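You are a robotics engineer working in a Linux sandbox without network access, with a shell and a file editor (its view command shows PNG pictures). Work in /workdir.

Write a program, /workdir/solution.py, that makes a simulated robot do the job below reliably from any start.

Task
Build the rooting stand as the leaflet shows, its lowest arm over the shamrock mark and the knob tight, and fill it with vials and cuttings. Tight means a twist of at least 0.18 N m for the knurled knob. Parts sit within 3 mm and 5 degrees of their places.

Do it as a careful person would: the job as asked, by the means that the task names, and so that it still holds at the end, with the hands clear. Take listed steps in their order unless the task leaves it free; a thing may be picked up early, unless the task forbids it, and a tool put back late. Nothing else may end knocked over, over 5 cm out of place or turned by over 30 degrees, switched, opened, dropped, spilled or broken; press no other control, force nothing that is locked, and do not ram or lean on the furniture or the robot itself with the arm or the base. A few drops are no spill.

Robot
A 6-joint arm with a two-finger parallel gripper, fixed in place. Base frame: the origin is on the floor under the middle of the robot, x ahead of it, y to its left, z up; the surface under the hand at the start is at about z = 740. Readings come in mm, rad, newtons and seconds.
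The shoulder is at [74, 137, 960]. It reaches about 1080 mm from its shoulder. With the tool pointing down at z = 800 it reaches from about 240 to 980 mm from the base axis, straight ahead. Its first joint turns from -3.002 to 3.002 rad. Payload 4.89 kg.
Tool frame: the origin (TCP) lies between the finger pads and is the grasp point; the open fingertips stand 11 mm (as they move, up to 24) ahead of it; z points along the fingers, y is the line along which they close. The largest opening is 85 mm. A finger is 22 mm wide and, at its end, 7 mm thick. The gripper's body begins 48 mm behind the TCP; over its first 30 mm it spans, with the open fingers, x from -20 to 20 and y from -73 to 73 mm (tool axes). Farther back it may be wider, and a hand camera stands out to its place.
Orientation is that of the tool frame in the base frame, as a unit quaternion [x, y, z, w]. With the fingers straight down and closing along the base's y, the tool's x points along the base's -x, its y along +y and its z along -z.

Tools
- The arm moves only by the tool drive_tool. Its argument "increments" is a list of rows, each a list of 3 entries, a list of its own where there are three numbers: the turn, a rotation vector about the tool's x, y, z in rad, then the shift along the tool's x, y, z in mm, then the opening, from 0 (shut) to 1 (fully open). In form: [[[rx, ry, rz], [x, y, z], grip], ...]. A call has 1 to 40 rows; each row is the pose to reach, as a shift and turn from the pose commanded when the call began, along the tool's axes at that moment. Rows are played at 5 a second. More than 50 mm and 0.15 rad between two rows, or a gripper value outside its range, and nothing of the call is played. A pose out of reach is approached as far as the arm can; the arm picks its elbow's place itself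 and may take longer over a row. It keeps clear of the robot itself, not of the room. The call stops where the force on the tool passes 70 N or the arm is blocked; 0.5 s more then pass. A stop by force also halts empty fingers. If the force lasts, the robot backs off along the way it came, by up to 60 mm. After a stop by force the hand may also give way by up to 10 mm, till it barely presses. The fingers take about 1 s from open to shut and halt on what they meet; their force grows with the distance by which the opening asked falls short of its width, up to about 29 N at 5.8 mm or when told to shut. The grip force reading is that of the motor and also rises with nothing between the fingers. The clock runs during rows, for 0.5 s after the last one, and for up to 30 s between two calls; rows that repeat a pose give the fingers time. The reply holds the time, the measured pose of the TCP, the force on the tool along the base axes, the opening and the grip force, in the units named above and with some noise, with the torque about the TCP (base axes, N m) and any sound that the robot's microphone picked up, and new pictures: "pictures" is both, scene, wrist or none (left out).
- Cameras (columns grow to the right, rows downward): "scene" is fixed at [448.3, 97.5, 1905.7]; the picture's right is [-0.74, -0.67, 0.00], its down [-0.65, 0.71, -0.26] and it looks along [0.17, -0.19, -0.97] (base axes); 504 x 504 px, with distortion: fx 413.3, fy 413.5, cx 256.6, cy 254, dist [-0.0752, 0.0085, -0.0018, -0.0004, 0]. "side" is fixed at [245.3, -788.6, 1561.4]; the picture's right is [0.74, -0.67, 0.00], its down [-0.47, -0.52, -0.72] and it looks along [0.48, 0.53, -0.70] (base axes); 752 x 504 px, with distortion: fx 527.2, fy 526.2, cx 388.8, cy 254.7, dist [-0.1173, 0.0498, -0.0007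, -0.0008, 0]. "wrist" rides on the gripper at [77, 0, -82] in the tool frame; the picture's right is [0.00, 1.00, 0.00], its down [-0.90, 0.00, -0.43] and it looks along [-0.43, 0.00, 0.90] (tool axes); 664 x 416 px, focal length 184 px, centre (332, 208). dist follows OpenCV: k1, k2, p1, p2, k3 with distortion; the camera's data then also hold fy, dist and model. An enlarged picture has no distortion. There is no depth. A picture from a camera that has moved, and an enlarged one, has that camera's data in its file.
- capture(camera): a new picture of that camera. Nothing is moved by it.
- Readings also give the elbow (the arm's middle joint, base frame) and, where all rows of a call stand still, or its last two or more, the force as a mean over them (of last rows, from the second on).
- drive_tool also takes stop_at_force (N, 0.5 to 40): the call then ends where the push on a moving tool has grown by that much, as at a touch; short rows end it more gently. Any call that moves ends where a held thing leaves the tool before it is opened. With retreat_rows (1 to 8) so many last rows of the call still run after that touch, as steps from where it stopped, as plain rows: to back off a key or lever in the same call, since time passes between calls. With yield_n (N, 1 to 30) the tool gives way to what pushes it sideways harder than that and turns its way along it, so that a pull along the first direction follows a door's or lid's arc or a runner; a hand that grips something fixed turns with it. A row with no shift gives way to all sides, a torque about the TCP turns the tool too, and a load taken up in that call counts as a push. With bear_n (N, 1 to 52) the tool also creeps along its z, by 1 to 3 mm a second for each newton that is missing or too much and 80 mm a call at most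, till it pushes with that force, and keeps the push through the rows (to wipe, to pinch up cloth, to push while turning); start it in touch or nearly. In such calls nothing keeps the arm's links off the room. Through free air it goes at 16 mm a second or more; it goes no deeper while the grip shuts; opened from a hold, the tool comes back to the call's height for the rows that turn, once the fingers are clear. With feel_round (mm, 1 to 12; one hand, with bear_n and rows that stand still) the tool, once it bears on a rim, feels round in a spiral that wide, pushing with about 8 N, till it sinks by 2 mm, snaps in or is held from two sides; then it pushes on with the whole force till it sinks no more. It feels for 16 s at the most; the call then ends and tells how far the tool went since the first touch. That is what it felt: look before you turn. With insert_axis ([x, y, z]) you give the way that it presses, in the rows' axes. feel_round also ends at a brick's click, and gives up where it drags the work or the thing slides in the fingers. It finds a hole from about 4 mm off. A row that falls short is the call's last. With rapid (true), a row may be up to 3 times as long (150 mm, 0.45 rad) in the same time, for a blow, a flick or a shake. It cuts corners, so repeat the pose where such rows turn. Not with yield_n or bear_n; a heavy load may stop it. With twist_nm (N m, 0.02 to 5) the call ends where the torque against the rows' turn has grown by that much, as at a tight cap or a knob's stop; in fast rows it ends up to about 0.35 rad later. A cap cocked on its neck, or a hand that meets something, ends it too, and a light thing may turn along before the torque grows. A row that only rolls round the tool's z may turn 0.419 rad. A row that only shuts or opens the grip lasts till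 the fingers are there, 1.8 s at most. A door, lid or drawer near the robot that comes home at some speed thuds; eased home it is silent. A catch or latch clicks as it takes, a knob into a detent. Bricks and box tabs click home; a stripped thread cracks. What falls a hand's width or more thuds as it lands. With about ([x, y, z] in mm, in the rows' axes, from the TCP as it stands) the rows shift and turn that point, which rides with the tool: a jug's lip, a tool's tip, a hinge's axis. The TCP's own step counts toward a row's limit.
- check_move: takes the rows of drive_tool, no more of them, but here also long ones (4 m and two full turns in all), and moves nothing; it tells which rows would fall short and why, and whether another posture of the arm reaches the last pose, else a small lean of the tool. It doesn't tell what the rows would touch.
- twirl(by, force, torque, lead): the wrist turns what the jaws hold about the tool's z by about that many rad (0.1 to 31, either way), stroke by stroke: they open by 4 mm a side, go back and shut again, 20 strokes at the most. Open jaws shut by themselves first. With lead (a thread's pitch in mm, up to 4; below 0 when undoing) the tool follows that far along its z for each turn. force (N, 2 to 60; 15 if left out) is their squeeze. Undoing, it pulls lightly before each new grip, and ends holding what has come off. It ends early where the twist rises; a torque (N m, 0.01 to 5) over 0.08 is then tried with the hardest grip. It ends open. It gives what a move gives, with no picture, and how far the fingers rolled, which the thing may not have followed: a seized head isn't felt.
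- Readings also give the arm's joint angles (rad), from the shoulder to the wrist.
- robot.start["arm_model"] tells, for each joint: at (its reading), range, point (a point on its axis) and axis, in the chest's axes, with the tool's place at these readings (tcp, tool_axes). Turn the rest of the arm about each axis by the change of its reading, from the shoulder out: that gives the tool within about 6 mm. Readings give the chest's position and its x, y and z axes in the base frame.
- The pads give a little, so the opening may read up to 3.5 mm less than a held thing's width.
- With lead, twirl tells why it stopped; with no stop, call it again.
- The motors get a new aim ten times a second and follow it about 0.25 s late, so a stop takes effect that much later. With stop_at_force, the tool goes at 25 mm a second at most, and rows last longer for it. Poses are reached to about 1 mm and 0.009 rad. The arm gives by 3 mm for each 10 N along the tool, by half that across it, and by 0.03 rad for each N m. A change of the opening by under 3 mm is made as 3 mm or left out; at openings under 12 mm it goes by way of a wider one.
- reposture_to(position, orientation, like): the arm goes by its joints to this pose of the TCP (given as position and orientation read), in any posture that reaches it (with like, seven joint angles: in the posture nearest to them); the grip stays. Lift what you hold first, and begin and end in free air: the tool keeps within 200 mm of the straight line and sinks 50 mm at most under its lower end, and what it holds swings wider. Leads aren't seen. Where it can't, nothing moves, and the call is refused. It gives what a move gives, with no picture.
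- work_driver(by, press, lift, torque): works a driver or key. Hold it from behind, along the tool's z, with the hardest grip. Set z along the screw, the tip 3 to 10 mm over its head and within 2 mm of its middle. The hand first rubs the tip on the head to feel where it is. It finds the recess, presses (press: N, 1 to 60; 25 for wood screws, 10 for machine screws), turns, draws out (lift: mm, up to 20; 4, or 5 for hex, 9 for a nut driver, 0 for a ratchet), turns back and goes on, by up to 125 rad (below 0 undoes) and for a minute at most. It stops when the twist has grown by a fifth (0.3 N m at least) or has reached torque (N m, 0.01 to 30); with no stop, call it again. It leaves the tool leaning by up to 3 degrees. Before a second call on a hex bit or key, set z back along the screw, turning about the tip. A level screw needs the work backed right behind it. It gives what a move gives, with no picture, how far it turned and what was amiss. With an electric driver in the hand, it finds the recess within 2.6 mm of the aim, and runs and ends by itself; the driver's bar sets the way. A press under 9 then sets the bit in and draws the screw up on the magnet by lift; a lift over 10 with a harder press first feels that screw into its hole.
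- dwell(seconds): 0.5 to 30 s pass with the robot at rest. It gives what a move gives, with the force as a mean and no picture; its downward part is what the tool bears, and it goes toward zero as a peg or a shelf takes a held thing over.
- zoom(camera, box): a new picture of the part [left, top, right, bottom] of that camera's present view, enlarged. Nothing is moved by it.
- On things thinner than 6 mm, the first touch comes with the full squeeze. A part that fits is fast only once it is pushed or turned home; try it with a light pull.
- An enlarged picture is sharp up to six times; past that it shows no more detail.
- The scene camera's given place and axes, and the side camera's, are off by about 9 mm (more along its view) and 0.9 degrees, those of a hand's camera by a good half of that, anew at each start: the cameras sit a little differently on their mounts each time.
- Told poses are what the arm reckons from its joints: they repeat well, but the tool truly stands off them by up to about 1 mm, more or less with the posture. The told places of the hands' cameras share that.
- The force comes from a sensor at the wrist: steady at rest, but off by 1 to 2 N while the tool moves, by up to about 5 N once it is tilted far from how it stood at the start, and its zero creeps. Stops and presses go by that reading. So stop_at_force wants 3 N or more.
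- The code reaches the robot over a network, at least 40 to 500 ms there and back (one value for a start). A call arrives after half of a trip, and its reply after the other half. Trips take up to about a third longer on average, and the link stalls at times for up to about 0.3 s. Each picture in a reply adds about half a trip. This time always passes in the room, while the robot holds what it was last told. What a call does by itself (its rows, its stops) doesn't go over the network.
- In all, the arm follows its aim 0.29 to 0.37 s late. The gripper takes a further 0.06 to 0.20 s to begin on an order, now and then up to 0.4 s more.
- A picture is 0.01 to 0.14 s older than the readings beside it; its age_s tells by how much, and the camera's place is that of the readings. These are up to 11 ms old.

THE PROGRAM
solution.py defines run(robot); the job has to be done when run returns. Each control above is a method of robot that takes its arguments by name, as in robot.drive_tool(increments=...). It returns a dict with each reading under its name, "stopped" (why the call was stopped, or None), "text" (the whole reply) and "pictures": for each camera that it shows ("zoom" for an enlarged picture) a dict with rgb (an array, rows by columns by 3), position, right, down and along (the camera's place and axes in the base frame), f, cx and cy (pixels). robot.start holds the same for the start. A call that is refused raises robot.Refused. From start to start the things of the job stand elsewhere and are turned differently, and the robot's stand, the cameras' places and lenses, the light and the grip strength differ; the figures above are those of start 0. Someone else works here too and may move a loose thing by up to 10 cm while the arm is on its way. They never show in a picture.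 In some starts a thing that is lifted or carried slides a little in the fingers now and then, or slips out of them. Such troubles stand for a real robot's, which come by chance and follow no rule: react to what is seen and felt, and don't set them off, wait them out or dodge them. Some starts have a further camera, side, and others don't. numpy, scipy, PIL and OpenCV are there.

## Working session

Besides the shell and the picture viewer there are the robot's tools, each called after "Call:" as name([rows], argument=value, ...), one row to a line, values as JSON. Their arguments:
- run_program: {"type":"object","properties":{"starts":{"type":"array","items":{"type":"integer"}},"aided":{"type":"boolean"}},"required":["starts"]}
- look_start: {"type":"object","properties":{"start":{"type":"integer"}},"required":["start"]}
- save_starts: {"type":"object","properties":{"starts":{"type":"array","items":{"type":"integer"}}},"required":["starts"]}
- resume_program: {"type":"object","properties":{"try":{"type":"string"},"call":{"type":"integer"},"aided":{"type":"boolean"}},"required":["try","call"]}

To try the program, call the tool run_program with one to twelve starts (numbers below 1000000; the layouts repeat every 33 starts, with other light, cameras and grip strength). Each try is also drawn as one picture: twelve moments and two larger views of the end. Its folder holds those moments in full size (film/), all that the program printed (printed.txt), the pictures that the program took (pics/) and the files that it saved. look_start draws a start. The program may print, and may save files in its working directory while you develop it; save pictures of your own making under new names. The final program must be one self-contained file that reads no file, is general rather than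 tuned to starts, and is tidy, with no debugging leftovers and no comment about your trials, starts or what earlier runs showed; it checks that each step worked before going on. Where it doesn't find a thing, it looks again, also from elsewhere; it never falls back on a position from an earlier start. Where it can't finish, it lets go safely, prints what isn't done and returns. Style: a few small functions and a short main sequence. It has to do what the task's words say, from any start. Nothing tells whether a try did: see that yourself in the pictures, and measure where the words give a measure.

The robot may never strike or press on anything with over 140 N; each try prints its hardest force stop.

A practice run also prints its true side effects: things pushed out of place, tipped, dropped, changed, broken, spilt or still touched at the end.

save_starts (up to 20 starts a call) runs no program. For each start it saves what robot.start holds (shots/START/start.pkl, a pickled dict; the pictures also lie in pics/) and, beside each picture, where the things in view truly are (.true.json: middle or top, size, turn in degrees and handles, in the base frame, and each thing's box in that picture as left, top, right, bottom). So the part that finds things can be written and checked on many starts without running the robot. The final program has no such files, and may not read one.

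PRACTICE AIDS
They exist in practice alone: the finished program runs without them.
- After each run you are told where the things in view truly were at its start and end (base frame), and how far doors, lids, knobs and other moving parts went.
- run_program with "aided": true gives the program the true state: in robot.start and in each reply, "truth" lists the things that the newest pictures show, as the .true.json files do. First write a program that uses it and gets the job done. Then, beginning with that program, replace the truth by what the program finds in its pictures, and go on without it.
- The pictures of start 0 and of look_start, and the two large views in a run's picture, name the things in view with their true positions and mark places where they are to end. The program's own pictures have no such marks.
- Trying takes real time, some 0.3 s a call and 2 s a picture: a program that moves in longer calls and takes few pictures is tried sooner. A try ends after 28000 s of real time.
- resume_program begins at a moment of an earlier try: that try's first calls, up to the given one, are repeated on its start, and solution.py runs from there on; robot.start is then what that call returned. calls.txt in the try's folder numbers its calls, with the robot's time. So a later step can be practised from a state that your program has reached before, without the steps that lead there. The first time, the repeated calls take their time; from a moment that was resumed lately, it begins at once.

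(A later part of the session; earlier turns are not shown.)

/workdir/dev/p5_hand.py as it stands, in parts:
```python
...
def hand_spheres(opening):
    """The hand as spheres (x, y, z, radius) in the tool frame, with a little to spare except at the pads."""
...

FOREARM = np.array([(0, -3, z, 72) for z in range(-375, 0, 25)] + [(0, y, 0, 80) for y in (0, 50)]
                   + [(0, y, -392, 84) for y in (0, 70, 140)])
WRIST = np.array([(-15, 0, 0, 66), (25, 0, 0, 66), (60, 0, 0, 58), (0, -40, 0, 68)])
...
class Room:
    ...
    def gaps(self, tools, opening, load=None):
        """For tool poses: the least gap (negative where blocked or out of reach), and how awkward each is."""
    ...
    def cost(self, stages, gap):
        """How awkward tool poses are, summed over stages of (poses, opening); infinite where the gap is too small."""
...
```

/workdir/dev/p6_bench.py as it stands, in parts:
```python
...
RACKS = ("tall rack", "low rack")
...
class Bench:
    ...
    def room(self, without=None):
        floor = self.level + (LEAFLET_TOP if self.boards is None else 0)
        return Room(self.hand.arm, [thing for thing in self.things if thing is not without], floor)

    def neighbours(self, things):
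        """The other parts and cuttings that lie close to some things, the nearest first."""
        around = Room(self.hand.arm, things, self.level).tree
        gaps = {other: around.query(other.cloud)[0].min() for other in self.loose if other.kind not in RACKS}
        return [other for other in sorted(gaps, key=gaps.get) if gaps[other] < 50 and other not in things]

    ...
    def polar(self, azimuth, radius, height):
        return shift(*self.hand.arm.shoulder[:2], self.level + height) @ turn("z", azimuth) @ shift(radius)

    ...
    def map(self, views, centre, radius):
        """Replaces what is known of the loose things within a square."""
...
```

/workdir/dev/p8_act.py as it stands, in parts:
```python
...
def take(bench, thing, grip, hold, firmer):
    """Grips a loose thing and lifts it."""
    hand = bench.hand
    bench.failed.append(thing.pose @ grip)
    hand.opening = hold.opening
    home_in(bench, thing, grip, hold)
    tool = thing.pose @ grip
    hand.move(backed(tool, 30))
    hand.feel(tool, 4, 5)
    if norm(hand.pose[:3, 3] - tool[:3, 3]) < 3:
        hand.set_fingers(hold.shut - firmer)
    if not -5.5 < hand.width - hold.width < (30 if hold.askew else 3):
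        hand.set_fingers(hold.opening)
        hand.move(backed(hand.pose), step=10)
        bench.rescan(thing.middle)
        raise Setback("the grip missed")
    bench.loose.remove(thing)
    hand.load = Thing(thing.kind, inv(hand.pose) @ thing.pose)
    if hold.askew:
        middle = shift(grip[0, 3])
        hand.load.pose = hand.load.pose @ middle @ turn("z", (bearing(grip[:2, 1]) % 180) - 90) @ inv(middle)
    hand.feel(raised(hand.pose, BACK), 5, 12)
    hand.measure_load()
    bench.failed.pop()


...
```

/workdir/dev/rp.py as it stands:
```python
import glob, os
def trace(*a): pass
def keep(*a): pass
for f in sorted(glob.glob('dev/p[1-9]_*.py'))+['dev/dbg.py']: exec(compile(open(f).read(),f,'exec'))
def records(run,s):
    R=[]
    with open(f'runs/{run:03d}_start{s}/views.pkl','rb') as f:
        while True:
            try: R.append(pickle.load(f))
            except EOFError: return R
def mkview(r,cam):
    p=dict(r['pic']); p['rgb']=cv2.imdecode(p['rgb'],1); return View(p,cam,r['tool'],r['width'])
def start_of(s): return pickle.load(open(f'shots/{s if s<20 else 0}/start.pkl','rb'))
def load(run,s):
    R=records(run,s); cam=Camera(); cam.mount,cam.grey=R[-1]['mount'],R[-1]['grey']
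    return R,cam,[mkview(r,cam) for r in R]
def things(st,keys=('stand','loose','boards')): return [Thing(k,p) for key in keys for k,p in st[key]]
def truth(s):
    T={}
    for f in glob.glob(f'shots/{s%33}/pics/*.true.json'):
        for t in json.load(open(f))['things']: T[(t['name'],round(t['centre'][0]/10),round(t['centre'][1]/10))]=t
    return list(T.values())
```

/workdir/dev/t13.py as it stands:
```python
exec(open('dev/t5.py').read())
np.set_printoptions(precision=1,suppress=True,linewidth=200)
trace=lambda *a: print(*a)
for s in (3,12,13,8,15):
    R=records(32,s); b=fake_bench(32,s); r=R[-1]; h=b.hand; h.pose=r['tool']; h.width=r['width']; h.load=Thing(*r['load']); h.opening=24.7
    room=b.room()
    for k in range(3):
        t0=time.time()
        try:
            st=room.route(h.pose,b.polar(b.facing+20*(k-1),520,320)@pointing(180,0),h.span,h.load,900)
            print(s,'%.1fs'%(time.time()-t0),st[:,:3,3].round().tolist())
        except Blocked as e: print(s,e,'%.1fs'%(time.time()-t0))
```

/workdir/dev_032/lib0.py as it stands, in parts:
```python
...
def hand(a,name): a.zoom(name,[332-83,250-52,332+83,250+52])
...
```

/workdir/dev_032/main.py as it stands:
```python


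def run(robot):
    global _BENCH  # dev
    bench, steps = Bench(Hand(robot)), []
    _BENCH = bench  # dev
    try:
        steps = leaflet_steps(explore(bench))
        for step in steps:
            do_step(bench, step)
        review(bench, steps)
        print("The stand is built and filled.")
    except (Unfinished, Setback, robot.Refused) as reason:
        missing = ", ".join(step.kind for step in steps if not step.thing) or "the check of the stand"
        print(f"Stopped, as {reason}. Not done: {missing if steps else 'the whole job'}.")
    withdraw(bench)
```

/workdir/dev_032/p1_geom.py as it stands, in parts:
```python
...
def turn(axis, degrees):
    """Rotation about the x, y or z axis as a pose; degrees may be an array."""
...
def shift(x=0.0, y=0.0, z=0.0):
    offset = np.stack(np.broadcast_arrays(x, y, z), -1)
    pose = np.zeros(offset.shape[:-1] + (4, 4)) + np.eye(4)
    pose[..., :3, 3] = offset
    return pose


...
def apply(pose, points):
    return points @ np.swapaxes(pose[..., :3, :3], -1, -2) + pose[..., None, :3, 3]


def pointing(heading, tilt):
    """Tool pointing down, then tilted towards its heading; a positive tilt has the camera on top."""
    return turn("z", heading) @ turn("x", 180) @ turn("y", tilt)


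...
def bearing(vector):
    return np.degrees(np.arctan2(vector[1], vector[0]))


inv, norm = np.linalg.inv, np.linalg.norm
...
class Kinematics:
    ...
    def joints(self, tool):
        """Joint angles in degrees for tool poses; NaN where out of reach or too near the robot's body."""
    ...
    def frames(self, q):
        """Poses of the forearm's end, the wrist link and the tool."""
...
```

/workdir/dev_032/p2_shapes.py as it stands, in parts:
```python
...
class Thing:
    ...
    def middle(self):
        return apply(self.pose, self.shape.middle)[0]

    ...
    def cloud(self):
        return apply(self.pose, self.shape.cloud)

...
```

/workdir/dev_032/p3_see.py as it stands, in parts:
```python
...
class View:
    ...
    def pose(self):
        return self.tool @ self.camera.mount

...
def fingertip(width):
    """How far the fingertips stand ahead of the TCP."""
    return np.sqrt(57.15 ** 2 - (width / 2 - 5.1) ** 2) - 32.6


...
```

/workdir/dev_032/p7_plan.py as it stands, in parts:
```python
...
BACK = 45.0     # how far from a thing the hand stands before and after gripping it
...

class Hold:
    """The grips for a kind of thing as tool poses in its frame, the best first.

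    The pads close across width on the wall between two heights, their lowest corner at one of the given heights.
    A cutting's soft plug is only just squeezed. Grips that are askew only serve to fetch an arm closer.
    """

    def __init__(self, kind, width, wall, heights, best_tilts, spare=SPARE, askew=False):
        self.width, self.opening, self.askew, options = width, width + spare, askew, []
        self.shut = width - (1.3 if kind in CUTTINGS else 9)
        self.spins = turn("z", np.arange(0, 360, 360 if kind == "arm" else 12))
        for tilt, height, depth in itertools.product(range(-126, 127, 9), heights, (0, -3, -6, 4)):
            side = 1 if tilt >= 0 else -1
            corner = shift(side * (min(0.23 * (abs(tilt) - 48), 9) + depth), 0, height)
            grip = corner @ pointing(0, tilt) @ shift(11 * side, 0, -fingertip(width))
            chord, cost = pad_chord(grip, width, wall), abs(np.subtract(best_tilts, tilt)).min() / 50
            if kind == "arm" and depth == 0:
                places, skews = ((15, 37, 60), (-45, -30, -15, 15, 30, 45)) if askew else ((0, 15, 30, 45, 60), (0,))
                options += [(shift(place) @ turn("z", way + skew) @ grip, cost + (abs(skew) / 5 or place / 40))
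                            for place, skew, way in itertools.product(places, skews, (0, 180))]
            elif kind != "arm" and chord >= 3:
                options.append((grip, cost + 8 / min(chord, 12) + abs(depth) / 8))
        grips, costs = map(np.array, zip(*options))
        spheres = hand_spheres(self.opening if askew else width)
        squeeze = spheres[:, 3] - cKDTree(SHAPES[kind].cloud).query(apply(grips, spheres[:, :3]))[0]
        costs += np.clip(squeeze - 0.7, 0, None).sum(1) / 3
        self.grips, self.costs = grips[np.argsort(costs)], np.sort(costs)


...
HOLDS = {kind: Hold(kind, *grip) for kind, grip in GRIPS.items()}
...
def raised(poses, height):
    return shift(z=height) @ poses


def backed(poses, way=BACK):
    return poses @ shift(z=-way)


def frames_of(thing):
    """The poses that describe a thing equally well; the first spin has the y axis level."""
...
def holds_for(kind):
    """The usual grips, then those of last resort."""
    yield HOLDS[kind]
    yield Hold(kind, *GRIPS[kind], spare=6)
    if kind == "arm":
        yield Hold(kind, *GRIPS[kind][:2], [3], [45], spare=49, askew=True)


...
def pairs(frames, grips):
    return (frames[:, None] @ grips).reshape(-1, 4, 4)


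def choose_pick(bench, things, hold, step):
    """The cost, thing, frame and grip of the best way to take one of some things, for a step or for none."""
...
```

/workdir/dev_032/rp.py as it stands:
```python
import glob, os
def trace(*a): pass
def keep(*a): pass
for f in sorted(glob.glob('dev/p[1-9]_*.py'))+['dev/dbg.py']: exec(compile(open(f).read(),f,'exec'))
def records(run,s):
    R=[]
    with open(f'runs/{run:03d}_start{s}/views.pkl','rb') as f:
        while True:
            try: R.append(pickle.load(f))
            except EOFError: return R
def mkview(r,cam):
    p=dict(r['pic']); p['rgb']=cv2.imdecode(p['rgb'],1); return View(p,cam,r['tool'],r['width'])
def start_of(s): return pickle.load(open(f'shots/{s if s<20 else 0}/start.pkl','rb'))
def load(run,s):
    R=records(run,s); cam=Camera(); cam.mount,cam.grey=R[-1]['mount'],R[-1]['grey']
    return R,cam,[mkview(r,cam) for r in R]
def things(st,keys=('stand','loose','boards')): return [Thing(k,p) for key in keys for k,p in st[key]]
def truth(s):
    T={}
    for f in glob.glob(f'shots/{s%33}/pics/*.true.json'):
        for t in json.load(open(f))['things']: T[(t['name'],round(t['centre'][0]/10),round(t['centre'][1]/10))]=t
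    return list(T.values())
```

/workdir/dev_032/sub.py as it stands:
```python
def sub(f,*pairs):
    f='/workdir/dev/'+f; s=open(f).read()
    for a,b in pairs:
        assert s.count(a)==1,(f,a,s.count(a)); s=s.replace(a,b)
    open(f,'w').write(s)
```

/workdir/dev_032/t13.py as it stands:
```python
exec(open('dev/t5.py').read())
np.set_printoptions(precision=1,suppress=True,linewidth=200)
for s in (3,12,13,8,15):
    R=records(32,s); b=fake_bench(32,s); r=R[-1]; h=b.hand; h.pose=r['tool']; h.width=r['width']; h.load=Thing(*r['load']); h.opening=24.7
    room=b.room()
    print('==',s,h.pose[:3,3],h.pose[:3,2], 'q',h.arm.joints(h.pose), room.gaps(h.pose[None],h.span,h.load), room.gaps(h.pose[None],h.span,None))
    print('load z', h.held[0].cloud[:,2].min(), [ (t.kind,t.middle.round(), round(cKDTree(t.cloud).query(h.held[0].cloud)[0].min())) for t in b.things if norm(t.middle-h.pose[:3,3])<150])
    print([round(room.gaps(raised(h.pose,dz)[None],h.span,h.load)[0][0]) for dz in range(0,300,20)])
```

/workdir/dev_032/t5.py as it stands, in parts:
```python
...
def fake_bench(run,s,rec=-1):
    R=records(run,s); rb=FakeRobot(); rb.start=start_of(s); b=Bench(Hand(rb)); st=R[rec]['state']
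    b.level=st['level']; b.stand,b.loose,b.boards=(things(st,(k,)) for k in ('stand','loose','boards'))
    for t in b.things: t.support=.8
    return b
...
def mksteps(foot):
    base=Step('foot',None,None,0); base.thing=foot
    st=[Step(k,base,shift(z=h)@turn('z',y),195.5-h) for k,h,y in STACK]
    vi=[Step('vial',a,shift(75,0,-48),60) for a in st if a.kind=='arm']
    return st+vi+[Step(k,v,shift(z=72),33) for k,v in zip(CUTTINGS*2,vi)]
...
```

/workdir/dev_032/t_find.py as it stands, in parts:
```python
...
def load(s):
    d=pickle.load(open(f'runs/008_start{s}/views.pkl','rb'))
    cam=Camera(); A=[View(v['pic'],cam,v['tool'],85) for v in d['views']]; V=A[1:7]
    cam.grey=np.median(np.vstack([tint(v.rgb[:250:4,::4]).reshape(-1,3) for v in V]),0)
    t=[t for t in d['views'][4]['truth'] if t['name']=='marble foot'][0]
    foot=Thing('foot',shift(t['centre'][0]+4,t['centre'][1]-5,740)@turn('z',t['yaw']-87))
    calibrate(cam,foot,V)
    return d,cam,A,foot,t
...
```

View /workdir/runs/032_start12/film.png

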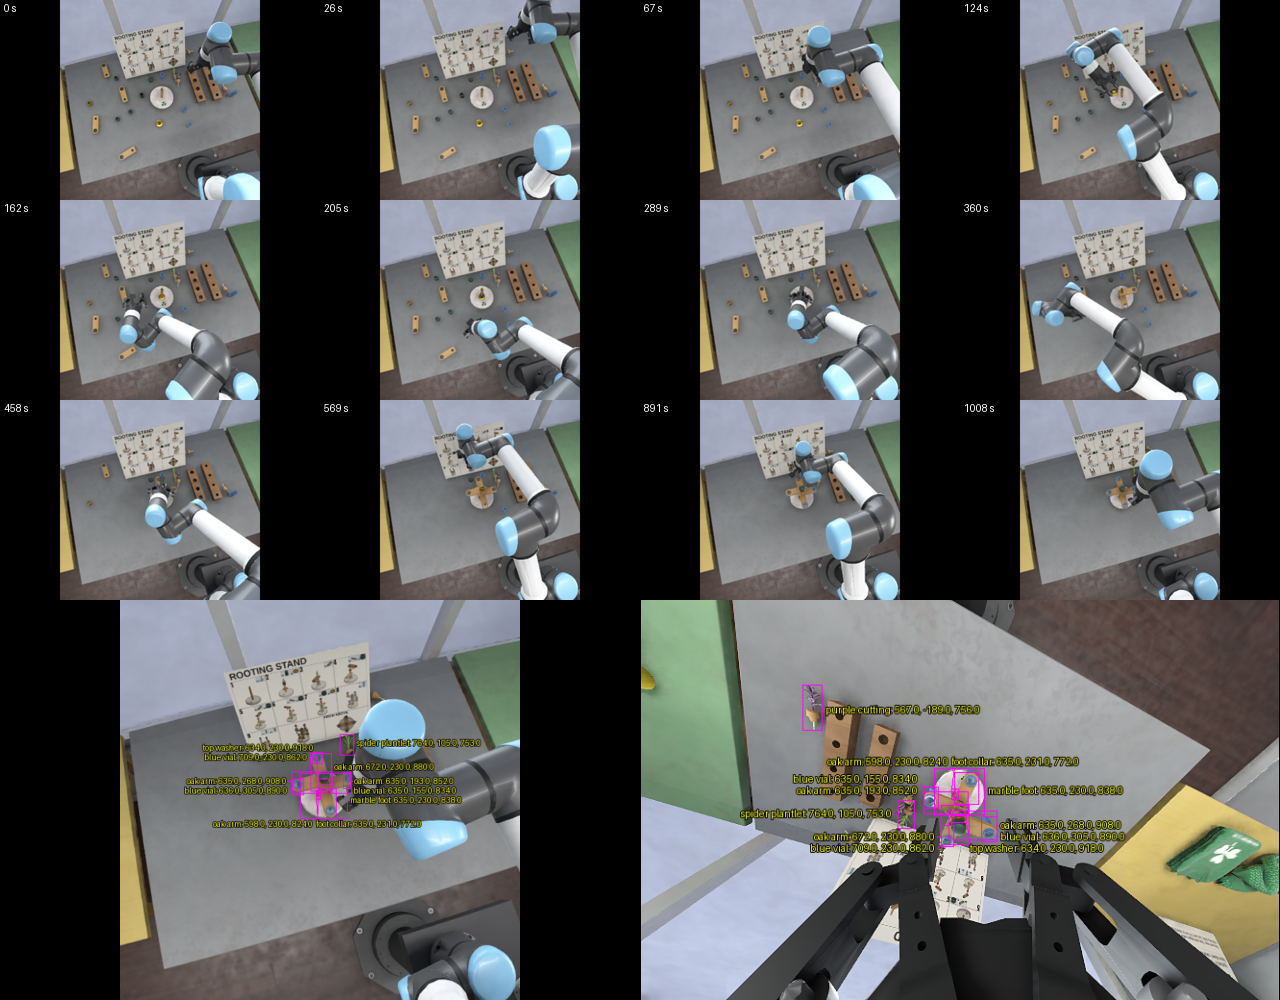

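```bash
cd /workdir && cat > dev/t17.py <<'EOF'
exec(open('dev/t5.py').read())
np.set_printoptions(precision=1,suppress=True,linewidth=200)
run,s=27,4
b=fake_bench(run,s,next(r["n"] for r in records(run,s) if r["state"] and r["state"]["loose"]))
t=max((t for t in b.loose if t.kind=='arm'),key=lambda t:norm(t.middle[:2]-(60,0)))
print(t.pose, bearing(t.pose[:2,0])-bearing(t.middle[:2]-(60,0)))
b.loose=[x for x in b.loose if x.kind not in ('arm','spacer','sleeve','collar') or x is t]
hold=list(holds_for('arm'))[2]; room=b.room(without=t)
tools=pairs(frames_of(t),hold.grips); n=len(hold.grips)
q=b.hand.arm.joints(tools); ok=~np.isnan(q[:,0]); print(len(tools),ok.sum())
for i in np.where(ok)[0][:40]:
    g=hold.grips[i%n]; st=[(tools[i],hold.width)] + [(backed(tools[i], way), hold.opening) for way in (0, 20, BACK)]+[(raised(tools[i], h), hold.width) for h in (20, BACK)]
    print(round(hold.costs[i%n],1), g[:3,3], round(bearing(g[:2,1])%180-90), round(np.degrees(np.arccos(-g[2,2]))), q[i], np.array([room.gaps(p[None],o)[0][0] for p,o in st]))
EOF
python3 dev/t17.py
```

```text
[[ -0.8  -0.5  -0.  376. ]
 [  0.5  -0.8   0.  946.3]
 [ -0.    0.    1.  740. ]
 [  0.    0.    0.    1. ]] 73.99162444432285
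1044 72
6.0 [ 7.   4.6 27.1] -30 45 [ 55.3  79.4  31.9 136.1  51.3 126.6] [-25.  -25.  -10.7 -10.  -16.7  -4.1]
6.0 [52.   4.6 27.1] -30 45 [ 58.3  81.7  27.4 136.1  52.6 130. ] [-57.6 -57.6 -38.2 -19.3 -43.9 -24.3]
6.0 [29.   4.6 27.1] -30 45 [ 56.8  80.4  29.9 136.3  51.9 128.3] [-41.3 -41.3 -25.2  -5.8 -31.2 -15.2]
6.2 [ 5.6  5.4 25.5] -30 54 [ 53.8  81.   34.8 147.   43.5 129.9] [-15.4 -15.4 -18.6 -16.1 -10.7  -6.2]
6.2 [27.6  5.4 25.5] -30 54 [ 55.3  81.9  33.  147.5  44.3 131.7] [-30.7 -30.7 -18.3  -7.4 -27.  -21.7]
6.2 [53.5  3.7 28.2] -30 36 [ 60.   83.8  17.6 122.6  60.3 128.1] [-45.  -45.  -26.4  -3.9 -29.9 -10.4]
6.2 [30.5  3.7 28.2] -30 36 [ 58.5  81.9  21.4 123.7  59.7 126.5] [-39.6 -39.6 -18.9   2.9 -24.1  -4.5]
6.2 [ 8.5  3.7 28.2] -30 36 [ 57.1  80.5  24.2 124.3  59.3 124.9] [-28.8 -28.8  -9.1  -0.4 -14.7   3.6]
6.2 [50.6  5.4 25.5] -30 54 [ 56.8  83.1  30.8 147.7  45.1 133.5] [-48.2 -48.2 -35.  -19.4 -44.2 -38.3]
6.4 [26.5  6.1 23.3] -30 63 [ 54.   86.3  31.  158.3  37.1 137.5] [ -3.5  -3.5 -12.9 -15.2 -16.7 -16.3]
6.4 [ 4.5  6.1 23.3] -30 63 [ 52.5  85.2  33.  157.7  36.1 135.6] [ -3.5  -3.5 -17.6 -18.  -15.2  -5.7]
6.4 [49.5  6.1 23.3] -30 63 [ 55.5  87.5  28.5 158.6  38.1 139.4] [ -3.5  -3.5 -21.3  -6.9 -34.2 -34.1]
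6.5 [48.7  6.5 20.6] -30 72 [ 54.6  97.1  15.8 167.3  32.1 148.7] [-20.2 -20.2 -14.   -6.2 -45.6 -24. ]
6.5 [ 3.7  6.5 20.6] -30 72 [ 51.5  93.7  22.9 167.8  29.7 145.1] [-20.1 -20.1 -13.9  -6.2 -58.2 -36.1]
6.5 [25.7  6.5 20.6] -30 72 [ 53.   95.1  19.9 167.8  30.8 146.9] [-20.2 -20.2 -14.   -6.2 -44.  -27.2]
7.6 [53.5  3.7 28.2] -30 36 [ 60.   83.8  17.6 122.6  60.3 -51.9] [-45.  -45.  -26.4  -3.9 -29.9 -10.4]
7.6 [ 8.5  3.7 28.2] -30 36 [ 57.1  80.5  24.2 124.3  59.3 -55.1] [-28.8 -28.8  -9.1  -0.4 -14.7   3.6]
7.6 [30.5  3.7 28.2] -30 36 [ 58.5  81.9  21.4 123.7  59.7 -53.5] [-39.6 -39.6 -18.9   2.9 -24.1  -4.5]
7.8 [29.   4.6 27.1] -30 45 [ 56.8  80.4  29.9 136.3  51.9 -51.7] [-41.3 -41.3 -25.2  -5.8 -31.2 -15.2]
7.8 [52.   4.6 27.1] -30 45 [ 58.3  81.7  27.4 136.1  52.6 -50. ] [-57.6 -57.6 -38.2 -19.3 -43.9 -24.3]
7.8 [ 7.   4.6 27.1] -30 45 [ 55.3  79.4  31.9 136.1  51.3 -53.4] [-25.  -25.  -10.7 -10.  -16.7  -4.1]
8.0 [ 5.6  5.4 25.5] -30 54 [ 53.8  81.   34.8 147.   43.5 -50.1] [-11.2 -11.2 -18.5 -16.1 -18.6  -6.2]
8.0 [27.6  5.4 25.5] -30 54 [ 55.3  81.9  33.  147.5  44.3 -48.3] [-11.2 -11.2 -18.3  -7.4 -27.  -21.7]
8.0 [50.6  5.4 25.5] -30 54 [ 56.8  83.1  30.8 147.7  45.1 -46.5] [-11.2 -11.2 -35.  -19.4 -44.2 -38.3]
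8.2 [26.5  6.1 23.3] -30 63 [ 54.   86.3  31.  158.3  37.1 -42.5] [-32.  -32.  -22.9 -11.5 -12.  -16.3]
8.2 [ 4.5  6.1 23.3] -30 63 [ 52.5  85.2  33.  157.7  36.1 -44.4] [-31.9 -31.9 -22.8 -11.5 -11.9 -17.7]
8.2 [49.5  6.1 23.3] -30 63 [ 55.5  87.5  28.5 158.6  38.1 -40.6] [-32.  -32.  -22.9 -11.5 -12.  -34.1]
8.3 [48.7  6.5 20.6] -30 72 [ 54.6  97.1  15.8 167.3  32.1 -31.3] [-52.5 -52.5 -46.3 -38.6 -32.5  -7.5]
8.3 [ 3.7  6.5 20.6] -30 72 [ 51.5  93.7  22.9 167.8  29.7 -34.9] [-52.5 -52.5 -46.3 -38.5 -32.5  -7.5]
8.3 [25.7  6.5 20.6] -30 72 [ 53.   95.1  19.9 167.8  30.8 -33.1] [-52.5 -52.5 -46.3 -38.6 -32.5  -7.5]
9.0 [53.5  6.5 27.1] -45 45 [ 60.2  77.7  38.3 152.4  61.6 147.2] [-61.5 -61.5 -55.4 -43.7 -52.1 -32.2]
9.0 [30.5  6.5 27.1] -45 45 [ 58.7  76.6  40.4 152.8  60.7 145.7] [-62.3 -62.3 -47.6 -34.  -50.1 -30.8]
9.0 [ 8.5  6.5 27.1] -45 45 [ 57.2  75.7  42.2 153.   59.8 144.3] [-47.9 -47.9 -35.7 -21.  -39.1 -24.4]
9.2 [54.7  5.3 28.2] -45 36 [ 61.6  78.4  30.8 137.9  67.4 144.9] [-35.8 -35.8 -25.2  -9.6 -21.8  -4. ]
9.2 [52.3  7.7 25.5] -45 54 [ 59.   79.5  41.1 165.5  56.1 150.7] [-70.  -70.  -60.8 -51.5 -70.1 -63.6]
9.2 [29.3  7.7 25.5] -45 54 [ 57.4  78.6  43.1 165.7  55.  149.4] [-55.4 -55.4 -45.3 -32.6 -53.9 -48.8]
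9.2 [ 7.3  7.7 25.5] -45 54 [ 55.9  77.8  44.7 165.8  53.9 148. ] [-38.  -38.  -28.6 -15.5 -36.3 -31.8]
9.2 [ 9.7  5.3 28.2] -45 36 [ 58.6  76.   35.7 139.2  66.  142. ] [-38.3 -38.3 -21.8  -4.9 -22.8  -2.5]
9.2 [31.7  5.3 28.2] -45 36 [ 60.1  77.1  33.5 138.7  66.6 143.4] [-39.7 -39.7 -25.8  -9.7 -24.8  -4.9]
9.4 [33.1  3.9 28.6] -45 27 [ 61.6  81.4  19.5 122.   72.7 142.2] [-23.7 -23.7  -5.5  15.2  -9.    9.4]
```

```bash
cd /workdir && cat > dev/t17.py <<'EOF'
exec(open('dev/t5.py').read())
np.set_printoptions(precision=0,suppress=True,linewidth=200)
run,s=27,4
b=fake_bench(run,s,next(r["n"] for r in records(run,s) if r["state"] and r["state"]["loose"]))
t=max((t for t in b.loose if t.kind=='arm'),key=lambda t:norm(t.middle[:2]-(60,0)))
b.loose=[x for x in b.loose if x.kind not in ('arm','spacer','sleeve','collar') or x is t]
room=b.room(without=t); print(b.boards[0].pose)
for place in (0,37,75):
  for skew in (-30,-45,-60,-75,-90,60,45):
    out=[]
    for tilt in (27,36,45,54,-27,-36,-45,-54):
      best=(-999,'')
      for way in (0,180):
        side=np.sign(tilt)
        g=shift(place)@turn('z',way+skew)@shift(side*0.23*(abs(tilt)-48),0,3)@pointing(0,tilt)@shift(11*side,0,-fingertip(35.6)); tool=t.pose@g
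        q=b.hand.arm.joints(tool)
        if np.isnan(q).any(): continue
        w=(99,'')
        for name,frame,part in zip('FWH',b.hand.arm.frames(q),(FOREARM,WRIST,hand_spheres(84))):
            c=apply(frame,part[:,:3])
            for o in b.things:
                if o is not t: w=min(w,(round((cKDTree(o.cloud).query(c)[0]-part[:,3]).min()),name+o.kind[:4]))
        best=max(best,w)
      if best[0]>-999: out.append((tilt,*best))
    print(place,skew,out)
EOF
python3 dev/t17.py
```

```text
[[ -1.   1.   0. 556.]
 [ -1.  -1.   0. 690.]
 [  0.   0.   1. 742.]
 [  0.   0.   0.   1.]]
0 -30 [(36, -20, 'Ffoot'), (45, -15, 'Hleaf'), (54, -20, 'Hleaf'), (-36, -20, 'Ffoot'), (-45, -21, 'Hleaf'), (-54, -20, 'Hleaf')]
0 -45 [(27, -21, 'Ffoot'), (36, -33, 'Ffoot'), (45, -37, 'Ffoot'), (54, -26, 'Ffoot'), (-27, -21, 'Ffoot'), (-36, -33, 'Ffoot'), (-45, -37, 'Ffoot'), (-54, -26, 'Ffoot')]
0 -60 [(27, -20, 'Ffoot'), (36, -42, 'Ffoot'), (45, -61, 'Ffoot'), (54, -60, 'Ffoot'), (-27, -20, 'Ffoot'), (-36, -42, 'Ffoot'), (-45, -61, 'Ffoot'), (-54, -60, 'Ffoot')]
0 -75 [(-27, -13, 'Ffoot'), (-36, -33, 'Ffoot'), (-45, -49, 'Ffoot'), (-54, -58, 'Ffoot')]
0 -90 [(-27, 1, 'Ffoot'), (-36, -9, 'Ffoot'), (-45, -14, 'Ffoot'), (-54, -14, 'Ffoot')]
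0 60 [(36, 40, 'Ffoot'), (45, 45, 'Hleaf'), (54, 31, 'Fwash'), (-36, 40, 'Ffoot'), (-45, 45, 'Hleaf'), (-54, 31, 'Fwash')]
0 45 []
37 -30 [(36, -40, 'Ffoot'), (45, -41, 'Ffoot'), (54, -31, 'Ffoot'), (-36, -40, 'Ffoot'), (-45, -41, 'Ffoot'), (-54, -31, 'Ffoot')]
37 -45 [(27, -24, 'Ffoot'), (36, -40, 'Ffoot'), (45, -62, 'Ffoot'), (54, -55, 'Ffoot'), (-27, -24, 'Ffoot'), (-36, -40, 'Ffoot'), (-45, -62, 'Ffoot'), (-54, -55, 'Ffoot')]
37 -60 [(27, -12, 'Ffoot'), (36, -34, 'Ffoot'), (45, -56, 'Ffoot'), (54, -64, 'Ffoot'), (-27, -12, 'Ffoot'), (-36, -34, 'Ffoot'), (-45, -56, 'Ffoot'), (-54, -64, 'Ffoot')]
37 -75 [(-27, 3, 'Ffoot'), (-36, -11, 'Ffoot'), (-45, -22, 'Ffoot'), (-54, -27, 'Ffoot')]
37 -90 [(-27, 20, 'Ffoot'), (-36, 17, 'Ffoot'), (-45, 14, 'Ffoot'), (-54, 3, 'Wwash')]
37 60 [(45, 73, 'Ffoot'), (54, 33, 'Fwash'), (-45, 73, 'Ffoot'), (-54, 33, 'Fwash')]
37 45 []
75 -30 [(36, -47, 'Ffoot'), (45, -65, 'Ffoot'), (54, -60, 'Ffoot'), (-36, -47, 'Ffoot'), (-45, -65, 'Ffoot'), (-54, -60, 'Ffoot')]
75 -45 [(36, -31, 'Ffoot'), (45, -54, 'Ffoot'), (54, -69, 'Ffoot'), (-36, -31, 'Ffoot'), (-45, -54, 'Ffoot'), (-54, -69, 'Ffoot')]
75 -60 [(27, 4, 'Ffoot'), (36, -10, 'Ffoot'), (45, -27, 'Ffoot'), (54, -39, 'Ffoot'), (-27, 4, 'Ffoot'), (-36, -10, 'Ffoot'), (-45, -27, 'Ffoot'), (-54, -39, 'Ffoot')]
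75 -75 [(-27, 22, 'Ffoot'), (-36, 15, 'Ffoot'), (-45, 6, 'Ffoot'), (-54, 2, 'Ffoot')]
75 -90 [(27, 39, 'Ffoot'), (36, 42, 'Ffoot'), (45, 42, 'Ffoot'), (-27, 39, 'Ffoot'), (-36, 42, 'Ffoot'), (-45, 42, 'Ffoot'), (-54, 8, 'Wwash')]
75 60 []
75 45 []
```

```bash
cd /workdir && python3 - <<'EOF'
exec(open('dev/sub.py').read())
sub('p7_plan.py',('''                places, skews = ((15, 37, 60), (-45, -30, -15, 15, 30, 45)) if askew else ((0, 15, 30, 45, 60), (0,))
                options += [(shift(place) @ turn("z", way + skew) @ grip, cost + (abs(skew) / 5 or place / 40))
                            for place, skew, way in itertools.product(places, skews, (0, 180))]
''','''                options += [(spot @ turn("z", way) @ grip, cost + extra) for spot, extra in arm_spots(askew) for way in (0, 180)]
'''),
('''class Hold:''','''def arm_spots(askew):
    """Where the fingers may close on an arm, squarely or askew, and at what cost."""
    if not askew:
        return [(shift(place), place / 40) for place in range(0, 61, 15)]
    return [(shift(36 + place, place * skew / 165) @ turn("z", skew), abs(skew) / 5)
            for place in (-26, 0, 26) for skew in (-60, -45, -30, -15, 15, 30, 45, 60) if place or abs(skew) < 60]


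class Hold:'''))
sub('p8_act.py',('''        middle = shift(grip[0, 3])
        hand.load.pose = hand.load.pose @ middle @ turn("z", (bearing(grip[:2, 1]) % 180) - 90) @ inv(middle)
''','''        hand.load.pose @= shift(*grip[:2, 3]) @ turn("z", bearing(grip[:2, 1]) % 180 - 90) @ shift(-grip[0, 3])
'''))
EOF
cat > dev/t18.py <<'EOF'
exec(open('dev/t5.py').read())
rng=np.random.default_rng(int(sys.argv[1]))
for a in sys.argv[2:]:
    run,s=map(int,a.split(':')); b=fake_bench(run,s,next(r["n"] for r in records(run,s) if r["state"] and r["state"]["loose"])); b.stand=b.stand[:1]; out=[]; t0=time.time()
    if int(sys.argv[1]):
        # shuffle: turn everything on the spot, swap places of small things, move the foot
        small=[t for t in b.loose if t.kind not in RACKS and t.middle[2]<765]
        def free(t): return all(cKDTree(o.cloud).query(t.cloud[::5])[0].min()>8 for o in b.things if o is not t and norm(o.middle-t.middle)<o.shape.radius+t.shape.radius+10)
        for t in small+b.stand:
            old=t.pose
            for k in range(30):
                m=t.middle*(1,1,0) if k==0 else m
                d=np.r_[rng.uniform(-50,50,2),0]
                t.pose=shift(*m+d)@turn('z',rng.uniform(-180,180) if t.kind!='foot' else rng.uniform(-30,30))@shift(*-m)@old
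                if free(t) and norm(t.middle[:2]-(60,0))<1020: break
                t.pose=old
    for step in mksteps(b.stand[0]):
        log=[]; trace=lambda *a: log.append(a)
        wanted=[t for t in b.loose if t.kind==step.kind]
        for rep in range(3):
            for n,hold in enumerate(holds_for(step.kind)):
                c,t,fr,gr=choose_pick(b,wanted,hold,None if hold.askew else step)
                if t is not None: break
            if t is not None: break
            o=next((o for o in b.neighbours(wanted) if choose_pick(b,[o],HOLDS[o.kind],None)[1] is not None),None)
            if o is None: break
            out.append('aside '+o.kind); o.pose=shift(*(b.polar(b.facing-60,550,0)[:3,3]-o.middle)*(1,1,0))@o.pose
        if t is None:
            out.append(step.kind.upper()+':NONE '+str([(int(norm(o.middle[:2]-(60,0))),int(norm((o.middle-b.stand[0].middle)[:2]))) for o in wanted])); t=wanted[0] if wanted else None
        else:
            l=log[-1]
            (n) and out.append('%s%d hold%d %.1f/%.1f t%d skew%d r%d'%(step.kind,len(b.stand),n,c,l[8],l[10],bearing(gr[:2,1])%180-90,norm(t.middle[:2]-(60,0))))
        if t: b.loose.remove(t)
        step.thing=Thing(step.kind,step.target); b.stand.append(step.thing)
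    print(s,'%ds'%(time.time()-t0),' | '.join(out),flush=True)
EOF
A="32:2 32:3 32:5 32:6 32:7 32:8 32:10 32:11 32:12"; B="32:13 32:15 32:16 27:0 27:1 27:4 27:9 27:14 27:17"
python3 dev/t18.py 0 27:4 32:12 & python3 dev/t18.py 0 32:15 27:9; wait
(python3 dev/t18.py 1 $A $B > /tmp/a.txt 2>&1 &  python3 dev/t18.py 2 $A $B > /tmp/b.txt 2>&1; wait); cat /tmp/a.txt /tmp/b.txt
```

```text
4 11s arm9 hold2 12.5/0.0 t45 skew59 r1007
15 20s arm9 hold2 7.7/0.0 t27 skew-30 r987
12 17s aside purple
9 13s arm9 hold2 7.4/0.0 t27 skew-30 r972
2 12s 
3 14s 
5 11s 
6 16s SPACER:NONE [(993, 329)]
7 9s 
8 11s 
10 13s 
11 10s ARM:NONE [(994, 309)]
12 16s ARM:NONE [(1014, 404)] | knob11 hold1 16.8/inf t-45 skew0 r718
13 14s PURPLE:NONE [(938, 428)]
15 11s 
16 9s 
0 10s 
1 10s arm9 hold2 10.0/0.0 t45 skew45 r1008
4 11s 
9 11s 
14 13s ARM:NONE [(1011, 268)]
17 11s 
2 12s 
3 16s 
5 11s 
6 10s 
7 10s 
8 11s 
10 12s 
11 11s arm9 hold2 3.3/0.0 t45 skew15 r963
12 15s arm9 hold2 5.0/0.0 t18 skew-15 r1009
13 11s 
15 18s arm9 hold2 7.0/0.0 t18 skew-30 r947
16 11s arm9 hold2 4.4/0.0 t36 skew-15 r964
0 12s 
1 9s arm9 hold2 9.8/0.0 t36 skew-45 r999
4 13s arm7 hold2 4.5/0.0 t36 skew-15 r946 | arm9 hold2 6.7/0.0 t45 skew29 r979
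9 11s 
14 12s 
17 12s 
```

```bash
cd /workdir && python3 - <<'EOF'
s=open('dev/t18.py').read()
s=s.replace("        if t is None:\n            out.append(step.kind.upper()","        if t is None:\n            pickle.dump((run,s,step.kind,b.level,[[(o.kind,o.pose) for o in g] for g in (b.stand,b.loose,b.boards)]),open(f'/tmp/none_{sys.argv[1]}_{s}.pkl','wb'))\n            out.append(step.kind.upper()")
open('dev/t18.py','w').write(s)
EOF
A="32:2 32:3 32:5 32:6 32:7 32:8 32:10 32:11 32:12"; B="32:13 32:15 32:16 27:0 27:1 27:4 27:9 27:14 27:17"
(python3 dev/t18.py 1 $A $B > /tmp/a.txt 2>&1 &  python3 dev/t18.py 3 $A $B > /tmp/b.txt 2>&1; wait); grep -h NONE /tmp/a.txt /tmp/b.txt
cat > dev/t19.py <<'EOF'
exec(open('dev/t5.py').read())
from collections import Counter
np.set_printoptions(precision=0,suppress=True,linewidth=200)
for f in sorted(glob.glob('/tmp/none_*.pkl')):
    run,s,kind,level,G=pickle.load(open(f,'rb')); b=fake_bench(run,s); b.stand,b.loose,b.boards=([Thing(*x) for x in g] for g in G)
    t=[o for o in b.loose if o.kind==kind][0]; room=b.room(without=t)
    print(f,kind,t.middle,'axis',round((bearing(t.pose[:2,0 if kind=='arm' else 2])-bearing(t.middle[:2]-(60,0))+180)%360-180),'up',round(t.pose[2,2],1))
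    for hold in holds_for(kind):
        tools=pairs(frames_of(t),hold.grips)
        stages=[(tools, hold.width)] + [(backed(tools, way), hold.opening) for way in (0, 20, BACK)]+[(raised(tools, h), hold.width) for h in (20, BACK)]
        ok=~np.isnan(b.hand.arm.joints(tools)[:,0])
        if not ok.any(): print('  none reachable'); continue
        g=np.array([room.gaps(p[ok],o)[0] for p,o in stages]); i=g.min(0).argmax(); k=g[:,i].argmin(); tool=stages[k][0][ok][i]; q=b.hand.arm.joints(tool); w=(99,'')
        if not np.isnan(q).any():
          for name,frame,part in zip('FWH',b.hand.arm.frames(q),(FOREARM,WRIST,hand_spheres(stages[k][1]))):
            c=apply(frame,part[:,:3]); w=min(w,(round((c[:,2]-part[:,3]).min()-level),name+'floor'))
            for o in b.things:
                if o is not t: w=min(w,(round((cKDTree(o.cloud).query(c)[0]-part[:,3]).min()),name+o.kind[:4]))
        print('  ',ok.sum(),g[:,i],w,q, 'best at grip only',g[:4].min(0).max().round())
EOF
python3 dev/t19.py
```

```text
6 16s SPACER:NONE [(993, 329)]
11 11s ARM:NONE [(994, 309)]
12 18s ARM:NONE [(1014, 404)] | knob11 hold1 16.8/inf t-45 skew0 r718
13 14s PURPLE:NONE [(938, 428)]
14 13s ARM:NONE [(1011, 268)]
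6 16s SPACER:NONE [(1013, 367)]
/tmp/none_1_11.pkl arm [253. 975. 747.] axis -139 up 1.0
   54 [-13. -13. -10.   2.  -4.  11.] (-13, 'Ffoot') [ 64.  76.  30. 122.  68. -52.] best at grip only -13.0
   54 [-13. -13. -10.   2.  -4.  11.] (-13, 'Ffoot') [ 64.  76.  30. 122.  68. -52.] best at grip only -13.0
   147 [-15. -15.   2.  20.   2.  24.] (-15, 'Ffoot') [ 67.  77.  24. 116.  79. 144.] best at grip only -15.0
/tmp/none_1_12.pkl arm [885. 590. 747.] axis 61 up 1.0
  none reachable
  none reachable
   110 [-1. -1. -0.  0. 11. 16.] (-1, 'Farm') [ 19.  81.  23. 122.  58. 122.] best at grip only -1.0
/tmp/none_1_13.pkl purple [783. 599. 752.] axis 150 up -0.0
   1090 [-1. -4. 12. 32.  5. 13.] (-4, 'Hfloor') [21. 79. 21. 99. 53.  8.] best at grip only -4.0
   1090 [-1. -3. 13. 33.  5. 13.] (-3, 'Hfloor') [21. 79. 21. 99. 53.  8.] best at grip only -3.0
/tmp/none_1_14.pkl arm [1040. -251.  747.] axis 21 up 1.0
   66 [-34. -34. -20.   1. -17.   6.] (-34, 'Ffoot') [-26.  77.  25. 118.  81. 150.] best at grip only -22.0
   66 [-34. -34. -20.   1. -17.   6.] (-34, 'Ffoot') [-26.  77.  25. 118.  81. 150.] best at grip only -22.0
   150 [-8. -8.  7. 20. -4. -5.] (-8, 'Ffoot') [ -15.   80.   42.  168.  121. -154.] best at grip only -8.0
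/tmp/none_1_6.pkl spacer [904. 524. 749.] axis 159 up 1.0
   442 [-0. -0.  5.  1.  6. 11.] (0, 'Ffoot') [ 22.  80.  19. 115.  83. 156.] best at grip only -0.0
   442 [-0. -0.  5.  1.  6. 11.] (0, 'Ffoot') [ 22.  80.  19. 115.  83. 156.] best at grip only -0.0
/tmp/none_3_6.pkl spacer [946. 492. 749.] axis -141 up 1.0
   336 [-10. -10. -10. -16.  -7.  -6.] (-16, 'Hleaf') [ 22.  73.  32. 132.  91.   2.] best at grip only -16.0
   336 [-10. -10. -10. -16.  -7.  -6.] (-16, 'Hleaf') [ 22.  73.  32. 132.  91.   2.] best at grip only -16.0
```

```bash
cd /workdir && python3 - <<'EOF'
exec(open('dev/sub.py').read())
sub('p5_hand.py',('(0, -3, z, 72) for z','(0, -3, z, 64) for z'))
EOF
./mk.sh main.py; python3 dev/t13.py 2>&1 | grep -v "^  route" | cut -c1-40 | head -3
```

```text
1568 solution.py
3 1.7s [[804.0, 566.0, 821.0], [826.0, 5
3 2.0s [[804.0, 566.0, 821.0], [809.0, 5
3 0.5s [[804.0, 566.0, 821.0], [817.0, 5
```

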